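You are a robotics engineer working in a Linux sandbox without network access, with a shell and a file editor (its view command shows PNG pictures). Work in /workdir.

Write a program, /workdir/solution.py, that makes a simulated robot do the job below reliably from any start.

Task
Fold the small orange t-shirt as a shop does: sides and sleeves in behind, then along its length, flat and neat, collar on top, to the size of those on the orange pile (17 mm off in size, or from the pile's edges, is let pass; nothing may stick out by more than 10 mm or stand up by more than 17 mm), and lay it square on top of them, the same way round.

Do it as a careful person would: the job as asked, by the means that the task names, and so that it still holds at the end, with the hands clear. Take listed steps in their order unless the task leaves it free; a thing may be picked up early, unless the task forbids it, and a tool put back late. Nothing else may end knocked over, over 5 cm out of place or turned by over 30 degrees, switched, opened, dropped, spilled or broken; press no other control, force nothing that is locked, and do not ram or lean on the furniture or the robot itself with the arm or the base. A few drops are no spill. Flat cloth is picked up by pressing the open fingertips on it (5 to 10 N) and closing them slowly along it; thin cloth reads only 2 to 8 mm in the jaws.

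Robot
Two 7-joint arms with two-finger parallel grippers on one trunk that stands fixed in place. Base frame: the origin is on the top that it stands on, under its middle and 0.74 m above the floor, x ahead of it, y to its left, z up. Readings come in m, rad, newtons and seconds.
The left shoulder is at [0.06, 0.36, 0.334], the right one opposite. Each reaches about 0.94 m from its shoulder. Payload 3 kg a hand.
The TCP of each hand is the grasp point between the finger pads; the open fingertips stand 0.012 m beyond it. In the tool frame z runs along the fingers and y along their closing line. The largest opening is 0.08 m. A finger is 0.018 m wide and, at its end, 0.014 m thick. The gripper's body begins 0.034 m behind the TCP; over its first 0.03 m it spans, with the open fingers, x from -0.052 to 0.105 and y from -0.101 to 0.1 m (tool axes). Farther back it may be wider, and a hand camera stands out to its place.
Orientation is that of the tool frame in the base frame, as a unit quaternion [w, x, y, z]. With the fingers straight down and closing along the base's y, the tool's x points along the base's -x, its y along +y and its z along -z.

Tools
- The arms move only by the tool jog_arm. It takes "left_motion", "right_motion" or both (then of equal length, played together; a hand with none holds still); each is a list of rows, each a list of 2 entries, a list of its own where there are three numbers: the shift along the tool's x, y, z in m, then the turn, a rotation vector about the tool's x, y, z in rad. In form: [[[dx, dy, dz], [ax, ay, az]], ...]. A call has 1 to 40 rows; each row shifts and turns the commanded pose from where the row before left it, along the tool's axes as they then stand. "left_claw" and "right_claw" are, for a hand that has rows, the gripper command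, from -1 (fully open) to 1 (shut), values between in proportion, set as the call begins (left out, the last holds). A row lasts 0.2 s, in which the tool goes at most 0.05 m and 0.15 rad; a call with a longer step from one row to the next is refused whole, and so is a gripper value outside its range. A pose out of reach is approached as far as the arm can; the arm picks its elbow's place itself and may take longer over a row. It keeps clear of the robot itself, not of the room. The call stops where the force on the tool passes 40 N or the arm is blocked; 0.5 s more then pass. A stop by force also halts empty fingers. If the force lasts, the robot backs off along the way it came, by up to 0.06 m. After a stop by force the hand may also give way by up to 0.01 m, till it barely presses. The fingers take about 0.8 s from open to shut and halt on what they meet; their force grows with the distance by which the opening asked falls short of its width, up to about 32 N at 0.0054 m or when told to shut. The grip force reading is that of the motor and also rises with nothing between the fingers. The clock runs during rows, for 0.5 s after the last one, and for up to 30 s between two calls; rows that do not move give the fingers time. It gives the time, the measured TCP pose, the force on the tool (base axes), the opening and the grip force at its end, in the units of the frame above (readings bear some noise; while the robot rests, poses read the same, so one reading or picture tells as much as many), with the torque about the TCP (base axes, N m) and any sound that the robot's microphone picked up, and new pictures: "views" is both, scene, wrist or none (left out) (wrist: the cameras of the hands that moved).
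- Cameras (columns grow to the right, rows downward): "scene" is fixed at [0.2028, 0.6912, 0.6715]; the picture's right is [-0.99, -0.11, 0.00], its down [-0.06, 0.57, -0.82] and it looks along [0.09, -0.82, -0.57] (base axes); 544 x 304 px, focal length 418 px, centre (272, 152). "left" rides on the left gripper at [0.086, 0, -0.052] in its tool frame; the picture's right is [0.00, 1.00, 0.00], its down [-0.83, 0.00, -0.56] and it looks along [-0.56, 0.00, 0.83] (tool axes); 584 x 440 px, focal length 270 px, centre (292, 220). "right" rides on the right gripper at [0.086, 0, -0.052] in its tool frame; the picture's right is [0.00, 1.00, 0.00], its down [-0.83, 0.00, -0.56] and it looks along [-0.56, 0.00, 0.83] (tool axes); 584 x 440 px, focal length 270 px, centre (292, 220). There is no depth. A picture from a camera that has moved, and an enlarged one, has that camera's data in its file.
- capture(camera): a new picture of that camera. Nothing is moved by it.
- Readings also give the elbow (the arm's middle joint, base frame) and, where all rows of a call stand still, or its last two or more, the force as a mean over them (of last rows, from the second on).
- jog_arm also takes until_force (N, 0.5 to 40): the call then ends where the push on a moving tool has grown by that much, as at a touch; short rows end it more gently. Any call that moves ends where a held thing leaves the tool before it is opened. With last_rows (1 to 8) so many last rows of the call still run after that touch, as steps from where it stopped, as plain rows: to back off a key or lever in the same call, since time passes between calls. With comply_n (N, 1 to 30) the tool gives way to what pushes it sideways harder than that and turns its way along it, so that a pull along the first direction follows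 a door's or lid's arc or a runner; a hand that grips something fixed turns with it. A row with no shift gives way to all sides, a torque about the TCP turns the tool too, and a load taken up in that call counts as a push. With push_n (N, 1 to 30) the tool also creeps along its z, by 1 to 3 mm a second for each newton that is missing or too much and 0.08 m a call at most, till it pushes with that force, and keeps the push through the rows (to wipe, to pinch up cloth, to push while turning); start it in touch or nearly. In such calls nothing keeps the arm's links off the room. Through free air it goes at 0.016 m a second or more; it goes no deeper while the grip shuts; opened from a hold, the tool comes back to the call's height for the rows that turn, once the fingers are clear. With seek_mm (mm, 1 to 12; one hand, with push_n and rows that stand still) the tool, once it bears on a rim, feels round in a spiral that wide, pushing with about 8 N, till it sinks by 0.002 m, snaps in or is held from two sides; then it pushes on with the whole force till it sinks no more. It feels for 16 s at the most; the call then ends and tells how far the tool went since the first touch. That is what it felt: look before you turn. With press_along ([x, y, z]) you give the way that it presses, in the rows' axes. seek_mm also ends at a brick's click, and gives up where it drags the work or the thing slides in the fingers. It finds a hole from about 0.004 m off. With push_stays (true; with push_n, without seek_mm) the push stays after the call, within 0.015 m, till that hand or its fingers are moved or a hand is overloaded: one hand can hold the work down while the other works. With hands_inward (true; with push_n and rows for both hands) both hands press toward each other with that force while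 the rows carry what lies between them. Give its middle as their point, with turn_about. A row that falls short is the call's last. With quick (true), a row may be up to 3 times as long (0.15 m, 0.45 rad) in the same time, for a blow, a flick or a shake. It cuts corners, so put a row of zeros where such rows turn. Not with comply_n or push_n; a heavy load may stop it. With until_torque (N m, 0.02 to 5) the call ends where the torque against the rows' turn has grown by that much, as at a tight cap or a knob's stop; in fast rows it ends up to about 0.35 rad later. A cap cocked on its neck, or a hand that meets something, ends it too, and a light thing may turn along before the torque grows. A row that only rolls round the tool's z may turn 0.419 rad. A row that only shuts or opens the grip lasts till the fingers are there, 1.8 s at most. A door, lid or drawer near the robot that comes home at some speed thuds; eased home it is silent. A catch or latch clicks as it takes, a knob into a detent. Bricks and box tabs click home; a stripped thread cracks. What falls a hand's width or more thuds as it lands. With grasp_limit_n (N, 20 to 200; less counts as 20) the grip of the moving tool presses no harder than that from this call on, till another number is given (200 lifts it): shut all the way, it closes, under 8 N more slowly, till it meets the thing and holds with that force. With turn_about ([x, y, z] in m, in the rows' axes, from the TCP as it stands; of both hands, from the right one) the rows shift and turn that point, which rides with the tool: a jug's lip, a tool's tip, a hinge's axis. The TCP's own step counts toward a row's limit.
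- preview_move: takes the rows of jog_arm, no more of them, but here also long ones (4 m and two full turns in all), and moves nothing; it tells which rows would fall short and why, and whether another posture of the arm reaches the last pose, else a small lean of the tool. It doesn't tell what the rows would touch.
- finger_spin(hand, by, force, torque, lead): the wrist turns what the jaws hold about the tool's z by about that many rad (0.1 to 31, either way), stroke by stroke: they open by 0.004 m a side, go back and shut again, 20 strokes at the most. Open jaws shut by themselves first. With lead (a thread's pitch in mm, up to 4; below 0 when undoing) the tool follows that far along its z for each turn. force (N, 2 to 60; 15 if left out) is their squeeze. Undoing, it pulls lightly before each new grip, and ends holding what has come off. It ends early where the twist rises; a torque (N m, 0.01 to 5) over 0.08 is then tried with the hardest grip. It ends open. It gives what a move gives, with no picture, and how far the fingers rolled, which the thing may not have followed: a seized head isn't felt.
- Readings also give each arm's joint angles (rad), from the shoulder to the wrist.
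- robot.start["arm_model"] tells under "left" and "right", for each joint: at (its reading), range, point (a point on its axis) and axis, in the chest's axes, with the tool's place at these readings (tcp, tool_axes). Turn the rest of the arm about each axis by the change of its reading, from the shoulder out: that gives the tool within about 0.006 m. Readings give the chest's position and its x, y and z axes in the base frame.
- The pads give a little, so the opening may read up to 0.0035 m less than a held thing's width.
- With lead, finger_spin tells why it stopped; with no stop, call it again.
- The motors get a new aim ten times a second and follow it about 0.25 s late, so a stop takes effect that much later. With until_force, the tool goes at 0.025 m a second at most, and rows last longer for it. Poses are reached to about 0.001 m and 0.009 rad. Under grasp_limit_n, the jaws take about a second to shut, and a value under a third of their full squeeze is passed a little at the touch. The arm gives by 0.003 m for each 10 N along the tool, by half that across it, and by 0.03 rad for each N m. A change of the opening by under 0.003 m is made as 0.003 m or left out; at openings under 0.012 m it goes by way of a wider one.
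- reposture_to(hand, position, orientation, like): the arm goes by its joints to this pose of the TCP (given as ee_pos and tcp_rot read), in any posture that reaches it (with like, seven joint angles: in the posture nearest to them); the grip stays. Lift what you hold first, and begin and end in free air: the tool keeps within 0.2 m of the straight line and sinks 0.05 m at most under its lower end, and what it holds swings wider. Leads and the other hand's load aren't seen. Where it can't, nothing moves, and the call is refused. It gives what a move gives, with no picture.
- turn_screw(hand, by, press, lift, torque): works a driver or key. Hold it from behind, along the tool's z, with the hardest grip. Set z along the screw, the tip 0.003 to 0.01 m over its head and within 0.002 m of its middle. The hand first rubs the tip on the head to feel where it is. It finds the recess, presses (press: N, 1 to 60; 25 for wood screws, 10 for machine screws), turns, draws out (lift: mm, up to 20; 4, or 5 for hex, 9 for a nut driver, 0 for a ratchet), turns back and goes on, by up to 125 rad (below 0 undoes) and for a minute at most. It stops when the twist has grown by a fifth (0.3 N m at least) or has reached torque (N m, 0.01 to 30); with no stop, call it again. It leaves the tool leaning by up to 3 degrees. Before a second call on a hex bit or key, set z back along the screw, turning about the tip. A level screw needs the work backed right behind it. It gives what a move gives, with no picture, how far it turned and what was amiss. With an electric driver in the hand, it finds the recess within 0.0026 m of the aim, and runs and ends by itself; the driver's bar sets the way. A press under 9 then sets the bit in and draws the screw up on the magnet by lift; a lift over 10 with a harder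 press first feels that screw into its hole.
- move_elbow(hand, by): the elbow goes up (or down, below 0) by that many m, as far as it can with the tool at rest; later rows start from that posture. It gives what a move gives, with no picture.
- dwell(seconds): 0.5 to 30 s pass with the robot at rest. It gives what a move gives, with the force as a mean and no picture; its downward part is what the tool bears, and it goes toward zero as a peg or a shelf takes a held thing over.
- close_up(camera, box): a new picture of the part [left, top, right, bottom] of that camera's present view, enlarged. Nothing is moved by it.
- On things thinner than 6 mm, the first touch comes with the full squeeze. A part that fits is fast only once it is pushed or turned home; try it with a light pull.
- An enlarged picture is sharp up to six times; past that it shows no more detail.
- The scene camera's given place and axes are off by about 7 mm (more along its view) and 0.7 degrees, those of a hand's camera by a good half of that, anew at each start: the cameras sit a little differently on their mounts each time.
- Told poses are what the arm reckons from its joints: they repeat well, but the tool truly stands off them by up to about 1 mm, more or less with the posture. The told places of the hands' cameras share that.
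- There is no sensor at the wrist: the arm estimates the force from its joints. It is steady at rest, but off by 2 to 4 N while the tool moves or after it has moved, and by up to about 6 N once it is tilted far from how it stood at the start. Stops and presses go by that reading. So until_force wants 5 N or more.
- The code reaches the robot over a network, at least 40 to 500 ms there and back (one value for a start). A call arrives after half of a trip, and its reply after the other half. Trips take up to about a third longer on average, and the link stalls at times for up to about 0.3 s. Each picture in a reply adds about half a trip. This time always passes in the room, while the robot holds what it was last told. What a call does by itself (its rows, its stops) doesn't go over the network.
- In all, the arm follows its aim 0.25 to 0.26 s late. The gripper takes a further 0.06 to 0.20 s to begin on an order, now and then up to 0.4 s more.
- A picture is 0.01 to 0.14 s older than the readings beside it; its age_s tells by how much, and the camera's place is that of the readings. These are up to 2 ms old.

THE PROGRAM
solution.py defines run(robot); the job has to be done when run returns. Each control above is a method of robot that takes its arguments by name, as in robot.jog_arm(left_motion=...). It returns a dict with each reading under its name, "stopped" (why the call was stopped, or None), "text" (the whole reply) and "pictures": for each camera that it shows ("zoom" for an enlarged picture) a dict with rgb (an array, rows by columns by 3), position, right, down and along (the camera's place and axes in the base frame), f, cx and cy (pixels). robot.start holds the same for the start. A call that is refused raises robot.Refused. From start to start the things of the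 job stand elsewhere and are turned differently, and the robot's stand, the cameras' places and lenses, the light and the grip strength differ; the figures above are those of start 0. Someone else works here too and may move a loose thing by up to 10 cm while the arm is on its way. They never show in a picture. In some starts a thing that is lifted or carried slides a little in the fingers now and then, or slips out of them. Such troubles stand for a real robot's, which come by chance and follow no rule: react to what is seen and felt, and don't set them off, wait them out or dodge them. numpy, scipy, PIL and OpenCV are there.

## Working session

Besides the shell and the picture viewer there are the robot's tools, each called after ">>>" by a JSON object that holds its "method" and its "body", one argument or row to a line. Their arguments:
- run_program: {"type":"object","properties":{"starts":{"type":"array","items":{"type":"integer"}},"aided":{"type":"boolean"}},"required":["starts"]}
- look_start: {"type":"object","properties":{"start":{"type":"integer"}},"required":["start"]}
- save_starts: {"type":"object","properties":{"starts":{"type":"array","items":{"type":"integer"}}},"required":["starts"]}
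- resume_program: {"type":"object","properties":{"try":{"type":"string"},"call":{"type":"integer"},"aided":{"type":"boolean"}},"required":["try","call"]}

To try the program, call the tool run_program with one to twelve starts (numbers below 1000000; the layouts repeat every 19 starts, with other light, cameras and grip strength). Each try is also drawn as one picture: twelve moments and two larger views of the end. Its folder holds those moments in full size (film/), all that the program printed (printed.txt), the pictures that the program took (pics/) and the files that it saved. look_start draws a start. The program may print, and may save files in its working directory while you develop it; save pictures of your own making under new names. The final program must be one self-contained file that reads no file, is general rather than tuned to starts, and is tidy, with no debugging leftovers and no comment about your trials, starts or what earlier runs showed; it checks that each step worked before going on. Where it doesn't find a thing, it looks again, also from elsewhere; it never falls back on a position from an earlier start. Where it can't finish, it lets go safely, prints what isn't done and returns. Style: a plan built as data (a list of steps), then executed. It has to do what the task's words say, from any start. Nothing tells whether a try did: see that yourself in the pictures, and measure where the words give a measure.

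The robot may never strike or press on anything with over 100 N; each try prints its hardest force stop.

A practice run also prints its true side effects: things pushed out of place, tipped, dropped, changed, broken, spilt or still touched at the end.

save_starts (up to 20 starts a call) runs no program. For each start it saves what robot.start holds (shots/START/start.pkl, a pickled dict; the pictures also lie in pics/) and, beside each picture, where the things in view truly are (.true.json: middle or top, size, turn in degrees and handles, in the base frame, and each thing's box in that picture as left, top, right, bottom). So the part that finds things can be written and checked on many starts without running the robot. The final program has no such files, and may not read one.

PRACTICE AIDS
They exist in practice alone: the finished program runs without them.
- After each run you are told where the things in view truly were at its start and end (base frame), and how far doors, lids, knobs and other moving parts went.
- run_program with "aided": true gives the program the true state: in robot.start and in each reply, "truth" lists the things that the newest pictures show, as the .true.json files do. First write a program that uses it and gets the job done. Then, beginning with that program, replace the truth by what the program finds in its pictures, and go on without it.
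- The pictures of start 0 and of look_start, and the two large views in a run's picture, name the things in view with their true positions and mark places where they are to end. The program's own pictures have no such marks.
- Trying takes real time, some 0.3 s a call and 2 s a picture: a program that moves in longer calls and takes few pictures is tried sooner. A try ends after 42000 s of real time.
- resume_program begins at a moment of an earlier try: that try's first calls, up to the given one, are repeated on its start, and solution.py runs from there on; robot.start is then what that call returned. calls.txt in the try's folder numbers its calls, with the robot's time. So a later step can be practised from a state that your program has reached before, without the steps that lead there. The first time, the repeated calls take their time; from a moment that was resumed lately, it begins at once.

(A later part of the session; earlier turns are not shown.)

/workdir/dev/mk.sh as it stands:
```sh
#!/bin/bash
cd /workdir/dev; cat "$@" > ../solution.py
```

```bash
cd /workdir; ls; ls src dev; wc -l src/*; cat src/mk.sh; cat src/a_core.py
```

```text
dev
mont.py
pics
runs
shots
solution.py
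src
start0
tr.py
dev:
am.py
base.py
e1.py
e10.py
e11.py
e12.py
e13.py
e14.py
e15.py
e16.py
e2.py
e3.py
e4.py
e5.py
e6.py
e7.py
e8.py
e9.py
fitq.py
kin.py
lay.py
lg.sh
mk.sh
mock.py
ov.py
pv.py
res.py
tab.py
tc.py
tp.py
tv.py
tvis.py
v2.py
vw.py

src:
a_core.py
b_vision.py
c_job.py
mk.sh
p.py
t_batch.py
t_draw.py
t_fl.py
t_fold.py
t_hang.py
t_hem.py
t_late.py
t_lay.py
t_probe.py
t_reach.py
t_shake.py
t_stop.py
x1.py
x2.py
z_hook.py
  328 src/a_core.py
  217 src/b_vision.py
  541 src/c_job.py
    2 src/mk.sh
    1 src/p.py
    7 src/t_batch.py
   27 src/t_draw.py
   12 src/t_fl.py
   18 src/t_fold.py
   19 src/t_hang.py
   34 src/t_hem.py
   21 src/t_late.py
   24 src/t_lay.py
   23 src/t_probe.py
   32 src/t_reach.py
   31 src/t_shake.py
    3 src/t_stop.py
   87 src/x1.py
  110 src/x2.py
   88 src/z_hook.py
 1625 total
#!/bin/bash
cd /workdir/src; cat a_core.py b_vision.py c_job.py "$@" > ../solution.py
"""Fold a t-shirt as a shop does and lay it on the pile of folded ones.

Positions are in the table frame: the base frame turned so that x runs along the working
mat, away from the robot, and y across it, away from the table's open edge. Lengths are in
metres and angles in degrees. The job is the list PLAN at the end of the file.
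"""
from collections import namedtuple

import cv2
import numpy as np
from scipy import ndimage
from scipy.spatial.transform import Rotation
from scipy.stats import theilslopes

LEFT, RIGHT = "left", "right"
HANDS = (LEFT, RIGHT)
UP = np.array([0.0, 0.0, 1.0])
STILL = [[0.0, 0.0, 0.0], [0.0, 0.0, 0.0]]


class Setback(Exception):
    """A step did not work."""


# ---------------------------------------------------------------- geometry

def point(x, y, z=0.0):
    return np.array([x, y, z], float)


def level(p, z=0.0):
    return point(p[0], p[1], z)


def span(v):
    return float(np.hypot(v[0], v[1]))


def heading(angle):
    return point(np.cos(np.radians(angle)), np.sin(np.radians(angle)))


def bearing(v):
    return float(np.degrees(np.arctan2(v[1], v[0])))


def wrap(angle, period=360.0):
    return (angle + period / 2) % period - period / 2


def turn(axis, angle):
    return Rotation.from_rotvec(np.radians(angle) * np.asarray(axis, float)).as_matrix()


def facing(yaw, pitch=0.0):
    """Fingers down, closing across `yaw`; with `pitch` they point forward along it."""
    return turn(UP, yaw) @ turn((0, -1, 0), pitch) @ np.diag([-1.0, 1.0, -1.0])


def leaning(rotation, toward, angle):
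    """The same hand with its wrist tipped toward a horizontal direction."""
    return turn(np.cross(UP, toward), angle) @ rotation


def yaw_of(rotation):
    return bearing(rotation[:, 1]) - 90.0


def closing_yaw(direction, near):
    """Of the two yaws that close the fingers along a direction, the one next to `near`."""
    return near + wrap(bearing(direction) - 90 - near, 180)


class Frame:
    """A place on the table with a direction `along` and one `across`, to its right."""

    def __init__(self, origin, angle):
        self.origin, self.angle = level(origin), angle
        self.along, self.across = heading(angle), heading(angle - 90)

    def at(self, along, across, z=0.0):
        return self.origin + along * self.along + across * self.across + z * UP

    def local(self, points):
        offset = np.asarray(points)[..., :2] - self.origin[:2]
        return offset @ self.along[:2], offset @ self.across[:2]

    def turned(self, angle):
        return Frame(self.origin, self.angle + angle)

    def toward(self, other, part):
        """A frame part of the way to another."""
        return Frame(self.origin + part * (other.origin - self.origin),
                     self.angle + part * wrap(other.angle - self.angle))


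def abreast(frame, along, z, half, roll=0.0, lean=0.0):
    """Both hands side by side, `half` off a frame's axis, closing along it, wrists leaning apart."""
    return {hand: (frame.at(along, side * half, z),
                   leaning(facing(frame.angle + 90 * side, lean), frame.along, roll))
            for hand, side in zip(HANDS, (1, -1))}


# ---------------------------------------------------------------- the arms

class Arm:
    """Kinematics of one arm in the base frame, to choose postures with the elbow up."""

    def __init__(self, model, chest):
        self.rest = np.array(model["at"])
        self.low, self.high = np.array(model["range"]).T
        self.points = np.array(model["point"]) + chest
        self.axes = np.array(model["axis"], float)
        self.axes /= np.linalg.norm(self.axes, axis=1)[:, None]
        self.tcp = np.array(model["tcp"]) + chest
        self.tool = Rotation.from_matrix(np.array(model["tool_axes"]).T).as_matrix()
        self.shoulder = self.points[0]

    def forward(self, joints):
        turns = Rotation.from_rotvec(self.axes * (joints - self.rest)[:, None]).as_matrix()
        rotation, shift, points, axes = np.eye(3), np.zeros(3), [], []
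        for step, pivot, axis in zip(turns, self.points, self.axes):
            points.append(rotation @ pivot + shift)
            axes.append(rotation @ axis)
            shift = shift + rotation @ (pivot - step @ pivot)
            rotation = rotation @ step
        return rotation @ self.tcp + shift, rotation @ self.tool, np.array(points), np.array(axes)

    def posture(self, position, rotation):
        """Joint angles for a pose with the upper arm untwisted, or None where it is out of reach."""
        azimuth = np.radians(bearing(position - self.shoulder))
        free = [0, 1, 3, 4, 5, 6]
        for wrist in (-0.8, -2.6, 1.0):
            joints = np.array([-azimuth, 0.2, 0.0, 2.2, 0.0, 0.6, wrist])
            for _ in range(60):
                tcp, tool, points, axes = self.forward(joints)
                error = np.r_[position - tcp, Rotation.from_matrix(rotation @ tool.T).as_rotvec()]
                if np.abs(error).max() < 5e-4:
                    return joints
                jacobian = np.vstack([np.cross(axes, tcp - points).T, axes.T])[:, free]
                step = jacobian.T @ np.linalg.solve(jacobian @ jacobian.T + 1e-5 * np.eye(6), error)
                joints[free] += step * 0.4 / max(np.abs(step).max(), 0.4)
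                joints = np.clip(joints, self.low + 0.04, self.high - 0.04)
        return None


class Rig:
    """The robot, commanded in the table frame."""

    FINGERTIP = 0.012                    # beyond the TCP
    WRIST = 0.207                        # behind the TCP
    WRIST_REACH = (0.325, 0.76)          # from the shoulder
    CAMERA = point(0.086, 0.0, -0.052)   # in the tool frame
    CAMERA_PITCH = -23.0                 # keeps the fingers out of the middle of a top view
    SWING = 6                            # rows in which the hanging shirt swings to and fro

    def __init__(self, robot, table_angle):
        self.robot, self.now = robot, dict(robot.start)
        self.axes = turn(UP, table_angle)
        self.holding = set()
        chest = np.array(self.now["chest position"])
        self.arms = {hand: Arm(self.now["arm_model"][hand], chest) for hand in HANDS}

    def call(self, tool, **arguments):
        try:
            reply = getattr(self.robot, tool)(**arguments)
        except self.robot.Refused as refusal:
            raise Setback(f"{tool} was refused: {refusal}") from refusal
        self.now.update(reply)
        return reply

    def position(self, hand):
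        return self.axes.T @ np.array(self.now[hand + "_ee_pos"])

    def rotation(self, hand):
        return self.axes.T @ Rotation.from_quat(np.roll(self.now[hand + "_tcp_rot"], -1)).as_matrix()

    def shoulder(self, hand):
        return self.axes.T @ self.arms[hand].shoulder

    def reaches(self, hand, position, rotation):
        reach = np.linalg.norm(position - self.WRIST * rotation[:, 2] - self.shoulder(hand))
        return self.WRIST_REACH[0] <= reach <= self.WRIST_REACH[1]

    def within_reach(self, hand, position, rotation, axis=None):
        """The rotation, tipped as little as needed (about an axis) to keep the wrist in the arm's range."""
        angles = range(-60, 40, 3) if axis is None else range(-36, 37, 3)
        if axis is None:
            axis = heading(bearing(position - self.shoulder(hand)) + 90)
        for angle in sorted(angles, key=abs):
            if self.reaches(hand, position, turn(axis, angle) @ rotation):
                return turn(axis, angle) @ rotation
        return rotation

    def rows(self, paths, step, calm):
        """jog_arm rows that take the hands through their poses in time with each other.

        With `calm` the way is averaged over one swing of the hanging shirt, which keeps it from swinging.
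        """
        tracks = {hand: [(self.position(hand), self.rotation(hand))] for hand in paths}
        for goals in zip(*paths.values()):
            legs = {}
            for hand, (goal, aim) in zip(paths, goals):
                position, rotation = tracks[hand][-1]
                aim = rotation if aim is None else self.within_reach(hand, goal, aim)
                legs[hand] = position, rotation, goal - position, Rotation.from_matrix(rotation.T @ aim).as_rotvec()
            count = 1 + int(max(max(np.linalg.norm(shift) / step, np.linalg.norm(twist) / 0.14)
                                for _, _, shift, twist in legs.values()))
            for hand, (position, rotation, shift, twist) in legs.items():
                tracks[hand] += [(position + part * shift, rotation @ Rotation.from_rotvec(part * twist).as_matrix())
                                 for part in np.arange(1, count + 1) / count]
        rows = {}
        for hand, track in tracks.items():
            if calm:
                track = track[:1] * (self.SWING // 2) + track + track[-1:] * (self.SWING // 2)
            positions, rotations = map(np.array, zip(*track))
            if calm:
                positions = ndimage.uniform_filter1d(positions, self.SWING, axis=0, mode="nearest")
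            rows[hand] = [[(tool.T @ shift).tolist(), Rotation.from_matrix(tool.T @ after).as_rotvec().tolist()]
                          for shift, tool, after in zip(np.diff(positions, axis=0), rotations, rotations[1:])]
        return rows

    def move(self, paths, step=0.045, opening=None, rest=0, calm=False, **touch):
        """Go through {hand: [(position, rotation or None), ...]}; True if ended by a touch."""
        rows = {hand: part + [STILL] * rest for hand, part in self.rows(paths, step, calm).items()}
        claws = {} if opening is None else {hand + "_claw": max(1 - opening / 0.04, -1) for hand in paths}
        for first in range(0, len(next(iter(rows.values()))), 40):
            motions = {hand + "_motion": part[first:first + 40] for hand, part in rows.items()}
            stopped = self.call("jog_arm", **motions, **claws, **touch)["stopped"]
            self.check_grips()
            if stopped and touch:
                return True
            if stopped:
                raise Setback(f"the arm was stopped: {stopped}")
        for hand, poses in paths.items():
            if not touch and np.linalg.norm(self.position(hand) - poses[-1][0]) > 0.03:
                raise Setback(f"the {hand} hand did not get to its place")
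        return False

    def follow(self, stations, **options):
        """Go through [{hand: (position, rotation)}, ...]."""
        return self.move({hand: [poses[hand] for poses in stations] for hand in stations[0]}, **options)

    def shift(self, shifts, **options):
        """Move hands by a list of offsets from where they are, without turning them."""
        paths = {hand: [(self.position(hand) + offset, None) for offset in offsets]
                 for hand, offsets in shifts.items()}
        return self.move(paths, **options)

    def travel(self, hand, position, rotation):
        """Take an empty hand through free air to a pose, with the elbow up if there is a way."""
        rotation = self.within_reach(hand, position, rotation)
        place, tool = self.axes @ position, self.axes @ rotation
        joints = self.arms[hand].posture(place, tool)
        orientation = np.roll(Rotation.from_matrix(tool).as_quat(), 1)
        like = {} if joints is None else {"like": joints.tolist()}
        try:
            reply = self.call("reposture_to", hand=hand, position=place.tolist(),
                              orientation=orientation.tolist(), **like)
        except Setback:
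            self.move({hand: [(position, rotation)]})
            return
        if reply["stopped"]:
            raise Setback(f"the arm was stopped: {reply['stopped']}")

    def approach(self, poses):
        for hand, (position, rotation) in poses.items():
            self.travel(hand, position, rotation)

    def check_grips(self):
        lost = {hand for hand in self.holding if self.now[hand + "_grip_width"] < 0.0006}
        self.holding -= lost
        if lost:
            raise Setback(f"no cloth in the {' and '.join(sorted(lost))} hand")

    def press(self, hands, force, shut=False):
        """Push the fingertips down on what is just below them."""
        claws = {hand + "_claw": 1 for hand in hands if shut}
        self.call("jog_arm", **{hand + "_motion": [STILL] * 2 for hand in hands}, **claws, push_n=force)

    def stand_on(self, grips, opening):
        """Press open fingertips on the cloth at {hand: (place, rotation)}, both equally low."""
        above = {}
        for hand, (place, rotation) in grips.items():
            rotation = self.within_reach(hand, place, rotation, axis=rotation[:, 1])
            if not self.reaches(hand, place, rotation):
                raise Setback(f"the {hand} hand can't get to the cloth")
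            above[hand] = [(place + 0.07 * UP, rotation)]
        self.move(above, opening=opening)
        self.move({hand: [(place + 0.019 * UP, None)] for hand, (place, _) in grips.items()}, step=0.02)
        self.press(grips, 6)

    def grip(self, hands, force=6):
        self.press(hands, force, shut=True)
        if max(self.now[hand + "_grip_width"] for hand in hands) > 0.016:
            raise Setback("the fingers did not shut")
        self.holding |= set(hands)
        self.check_grips()

    def pinch(self, grips, opening=0.04):
        self.stand_on(grips, opening)
        self.grip(grips)

    def pinch_corner(self, hand, tip, way, yaw):
        """Pinch a corner that points along `way`; on thick cloth, tip the outer finger down."""
        self.stand_on({hand: (tip - 0.007 * way, facing(closing_yaw(way, yaw)))}, 0.036)
        if self.position(hand)[2] > 0.018:
            place = self.position(hand) + 0.003 * way + 0.002 * UP
            self.move({hand: [(place, leaning(self.rotation(hand), way, 10))]})
            self.press([hand], 8)
        self.grip([hand], 8)

    def release(self, ways, opening=0.026):
        """Open a little, slip off the cloth's edge by {hand: offset} and rise, opening fully."""
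        self.holding -= set(ways)
        self.shift({hand: [0 * UP] for hand in ways}, opening=opening, rest=1)
        self.shift({hand: [way, way + 0.06 * UP] for hand, way in ways.items()}, step=0.03)
        self.shift({hand: [0.07 * UP] for hand in ways}, opening=0.08)

    def look(self, hand, centre, half, height, yaw, slant=0.0):
        """A picture of `half` to either side of `centre`, from `height` and `slant` off the vertical."""
        rotation = facing(yaw, self.CAMERA_PITCH + slant)
        camera = level(centre, height) - height * np.tan(np.radians(slant)) * heading(yaw)
        self.travel(hand, camera - rotation @ self.CAMERA, rotation)
        wide = min(270 * half / height, 292)
        high = min(0.85 * wide, 168)
        box = [int(292 - wide), int(168 - high), int(292 + wide), int(168 + high)]
        return Picture(self.call("close_up", camera=hand, box=box)["pictures"]["zoom"], self.axes)
```

```bash
cd /workdir; cat src/b_vision.py
```

```text
# ---------------------------------------------------------------- seeing

GRID = 0.002                 # of the top views
PILE_TOP = 0.048
PILE_RIM = 0.032             # height of the pile's outline
LAID_RIM = 0.060             # ... and of that of a shirt on it
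CUFF = 0.094                 # length of a sleeve's end

Pile = namedtuple("Pile", "frame length width picture")  # frame: its middle, toward the collars
Edge = namedtuple("Edge", "offset slope wobble")         # a straight side in a frame


def disc(radius):
    size = 2 * int(round(radius / GRID)) + 1
    return cv2.getStructuringElement(cv2.MORPH_ELLIPSE, (size, size))


def opened(mask, radius):
    return cv2.morphologyEx(mask.astype(np.uint8), cv2.MORPH_OPEN, disc(radius)) > 0


def closed(mask, radius):
    return cv2.morphologyEx(mask.astype(np.uint8), cv2.MORPH_CLOSE, disc(radius),
                            borderType=cv2.BORDER_CONSTANT, borderValue=0) > 0


def patches(mask, least_area):
    """The connected parts of a mask, the largest first."""
    labels, _ = ndimage.label(mask)
    areas = np.bincount(labels.ravel())[1:] * GRID ** 2
    return [labels == index + 1 for index in np.argsort(-areas) if areas[index] >= least_area]


class Picture:
    """A camera picture with its camera's place in the table frame."""

    def __init__(self, data, axes):
        self.rgb, self.focal, self.centre = data["rgb"], data["f"], np.array([data["cx"], data["cy"]])
        self.position = axes.T @ np.array(data["position"])
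        self.basis = axes.T @ np.array([data["right"], data["down"], data["along"]]).T

    def pixels(self, points):
        seen = (points - self.position) @ self.basis
        return self.centre + self.focal * seen[..., :2] / np.maximum(seen[..., 2:], 1e-3)


class TopView:
    """A picture redrawn to scale on a level plane, with its colours sorted."""

    def __init__(self, picture, z):
        x, y = np.meshgrid(np.arange(-0.15, 1.0, GRID), np.arange(-0.65, 0.2, GRID), indexing="ij")
        self.picture, self.z = picture, z
        self.points = np.stack([x, y, np.full_like(x, z)], -1)
        pixels = (picture.pixels(self.points) - 0.5).astype(np.float32)
        smooth = cv2.GaussianBlur(picture.rgb, (0, 0), 0.7)
        self.rgb = cv2.remap(smooth, pixels[..., 0], pixels[..., 1], cv2.INTER_LINEAR)
        self.seen = np.all((pixels >= 0) & (pixels <= np.array(picture.rgb.shape[1::-1]) - 1), -1)
        red, green, blue = np.moveaxis(self.rgb.astype(np.float32) + 3, -1, 0)
        self.blueness = (blue - red) / (blue + red)
        self.orange = self.seen & ((red - green) / (red + green) > 0.19) & (self.blueness < -0.34)
        self.lightness = green + blue

    def cloth(self):
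        """Orange cloth with its print, without specks."""
        return opened(ndimage.binary_fill_holes(self.orange), 0.004)

    def shows(self, place, radius):
        return self.seen[np.linalg.norm(self.points[..., :2] - place[:2], axis=-1) < radius].all()

    def hidden_by(self, pile):
        """Where the pile appears in this view."""
        camera, mask = self.picture.position, np.zeros(self.seen.shape, np.uint8)
        corners = np.array([pile.frame.at(a * (pile.length / 2 + 0.012), b * (pile.width / 2 + 0.012), z)
                            for a in (-1, 1) for b in (-1, 1) for z in (0.006, PILE_TOP)])
        shown = camera + (corners - camera) * (self.z - camera[2]) / (corners[:, 2:] - camera[2])
        cells = ((shown - self.points[0, 0])[:, 1::-1] / GRID).astype(np.int32)
        return cv2.fillConvexPoly(mask, cv2.convexHull(cells), 1) > 0


class Shape:
    """The outline of the shirt in a top view."""

    def __init__(self, view, mask):
        self.view, self.mask = view, mask
        self.points = view.points[mask][:, :2]
        self.middle = level(self.points.mean(0))

    def tip(self, direction, allowed=None):
        """The outermost point toward a direction, and the way that the cloth points there."""
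        points = self.points if allowed is None else self.points[allowed]
        reach = points @ direction[:2]
        tip = points[reach > reach.max() - 0.003].mean(0)
        around = self.points[np.linalg.norm(self.points - tip, axis=1) < 0.05]
        return level(tip), heading(bearing(tip - around.mean(0)))

    def outline(self):
        """Points of the outline at even steps of GRID, counterclockwise."""
        contours = cv2.findContours(self.mask.astype(np.uint8), cv2.RETR_EXTERNAL, cv2.CHAIN_APPROX_NONE)[0]
        columns, rows = max(contours, key=len)[:, 0].T
        points = ndimage.gaussian_filter1d(self.view.points[rows, columns, :2], 1, axis=0, mode="wrap")
        run = np.cumsum(np.linalg.norm(points - np.roll(points, 1, 0), axis=1))
        return np.column_stack([np.interp(np.arange(0, run[-1], GRID), run, values, period=run[-1]) for values in points.T])

    def round_from(self, corner, distance):
        """The point of the outline a distance on from a corner, and the way out of the cloth there."""
        outline = self.outline()
        index = np.linalg.norm(outline - corner[:2], axis=1).argmin() + int(round(distance / GRID))
        before, here, after = outline[np.array([index - 9, index, index + 9]) % len(outline)]
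        return level(here), heading(bearing(after - before) - 90)

    def cuffs(self):
        """Sleeve ends, the clearest first: straight edges of a cuff's length between square corners.

        Each is given by its upper corner, which has less cloth around it, and the way that this points.
        """
        outline, found = self.outline(), []
        for first in range(len(outline)):
            for count in range(42, 55, 2):
                run = outline[np.arange(first - 8, first + count + 9) % len(outline)]
                edge = run[8:-8]
                before, along, after = bearing(edge[0] - run[0]), bearing(edge[-1] - edge[0]), bearing(run[-1] - edge[-1])
                turns = wrap(along - before), wrap(after - along)
                if min(turns) > 45:
                    bow = np.abs((edge - edge[0]) @ heading(along + 90)[:2]).max()
                    misfit = 8000 * bow + 1000 * max(abs(span(edge[-1] - edge[0]) - CUFF) - 0.006, 0)
                    found.append((min(turns) + min(max(turns), 95) - misfit, edge[0], edge[-1], along))
        cuffs = []
        for _, begin, end, along in sorted((cuff for cuff in found if cuff[0] > 100), key=lambda cuff: -cuff[0]):
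            around = [np.linalg.norm(self.points - corner, axis=1) for corner in (begin, end)]
            upper = int((around[1] < 0.06).sum() < (around[0] < 0.06).sum())
            way = heading(along + (-135, -45)[upper])
            tip = self.tip(way, around[upper] < 0.015)[0]
            whole = self.view.shows(begin, 0.012) and self.view.shows(end, 0.012)
            if whole and all(span(tip - other) > 0.11 for other, _ in cuffs):
                cuffs.append((tip, way))
        return cuffs

    def edge(self, frame, side, low, high):
        """The left (-1) or right (1) side between two distances along a frame."""
        along, across = frame.local(self.points)
        stations = np.arange(low, high, 0.005)
        slices = [across[np.abs(along - station) < 0.0025] for station in stations]
        if min(len(part) for part in slices) == 0:
            raise Setback("the shirt does not lie where it should")
        outermost = np.array([side * (side * part).max() for part in slices])
        slope, offset = theilslopes(outermost, stations, method="joint")[:2]
        return Edge(offset, slope, np.abs(outermost - offset - slope * stations).max())

    def ends(self, frame, half_width):
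        """Where the cloth begins and ends along a frame, within a band around its axis."""
        along, across = frame.local(self.points)
        slices = [along[np.abs(across - station) < 0.0025]
                  for station in np.arange(-half_width, half_width, 0.005)]
        if min(len(part) for part in slices) == 0:
            raise Setback("the shirt does not lie where it should")
        return (np.percentile([part.min() for part in slices], 35),
                np.percentile([part.max() for part in slices], 85))


def find_mat(picture):
    """The turn of the mat in the table frame, y of the table's open edge beside it, and x of its end."""
    view = TopView(picture, 0.0)
    lit = view.seen & (view.lightness > 30)
    blue = lit & (view.blueness > np.percentile(view.blueness[lit], 96) - 0.14)
    parts = patches(opened(blue, 0.008), 0.01)
    if not parts:
        raise Setback("the mat is not in view")
    points = view.points[np.any(parts, 0)][:, :2]
    angle = cv2.minAreaRect(points.astype(np.float32))[2]
    middle, rim = points[:, 0].mean(), points[:, 1].min()
    band = np.abs(view.points[:, 0, 0] - middle) < 0.1
    beyond = (view.points[0, :, 1] < rim - 0.012) & (view.points[0, :, 1] > rim - 0.08)
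    profile = np.median(view.blueness[band][:, beyond], 0)
    drop = ndimage.gaussian_filter1d(profile, 1.5, order=1)
    bare = patches(opened(view.seen & (np.abs(view.blueness - profile[-6:].mean()) < 0.07), 0.008), 0.01)
    if not bare:
        raise Setback("the table is not in view")
    end = np.percentile(view.points[bare[0]][:, 0], 99.7)
    return wrap(angle, 90), float(view.points[0, beyond, 1][np.argmax(drop)]), float(end)


def find_pile(picture, angle_before=None):
    """The folded shirts: an orange rectangle with white print near its fold, or None."""
    view = TopView(picture, PILE_RIM)
    cloth = ndimage.binary_fill_holes(closed(view.orange, 0.006))
    best, most = None, 0.002
    for core in patches(opened(cloth, 0.045), 0.015):
        mask = opened(cloth & (cv2.dilate(core.astype(np.uint8), disc(0.05)) > 0), 0.008)
        mask = max(patches(mask, 0.0), key=lambda part: (part & core).sum())
        centre, size, angle = cv2.minAreaRect(view.points[mask][:, :2].astype(np.float32))
        white = mask & ~view.orange & (view.lightness > 1.6 * np.median(view.lightness[mask]))
        boxy = mask.sum() * GRID ** 2 > 0.76 * size[0] * size[1] and max(size) < 0.29
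        if boxy and white.sum() * GRID ** 2 > most:
            frame = Frame(centre, angle if size[0] > size[1] else angle + 90)
            if frame.local(view.points[white])[0].mean() > 0:
                frame = frame.turned(180)
            if angle_before is not None:
                frame = Frame(centre, angle_before + wrap(angle - angle_before, 90))
            best, most = Pile(frame, max(size), min(size), picture), white.sum() * GRID ** 2
    return best


def find_shirt(picture, pile, near=None, z=0.006):
    """The loose shirt: the largest cloth beside the pile, or the one next to a place."""
    view = TopView(picture, z)
    cloth = view.cloth()
    if pile is not None:
        cloth &= ~view.hidden_by(pile)
    shapes = [Shape(view, part & cloth) for part in patches(closed(cloth, 0.018), 0.005)]
    shapes = [shape for shape in shapes if shape.middle[0] < 0.6 or pile is None]
    if not shapes:
        raise Setback("the shirt is not in view")
    if near is None:
        return shapes[0]
    return min(shapes, key=lambda shape: np.linalg.norm(shape.points - near[:2], axis=1).min())
```

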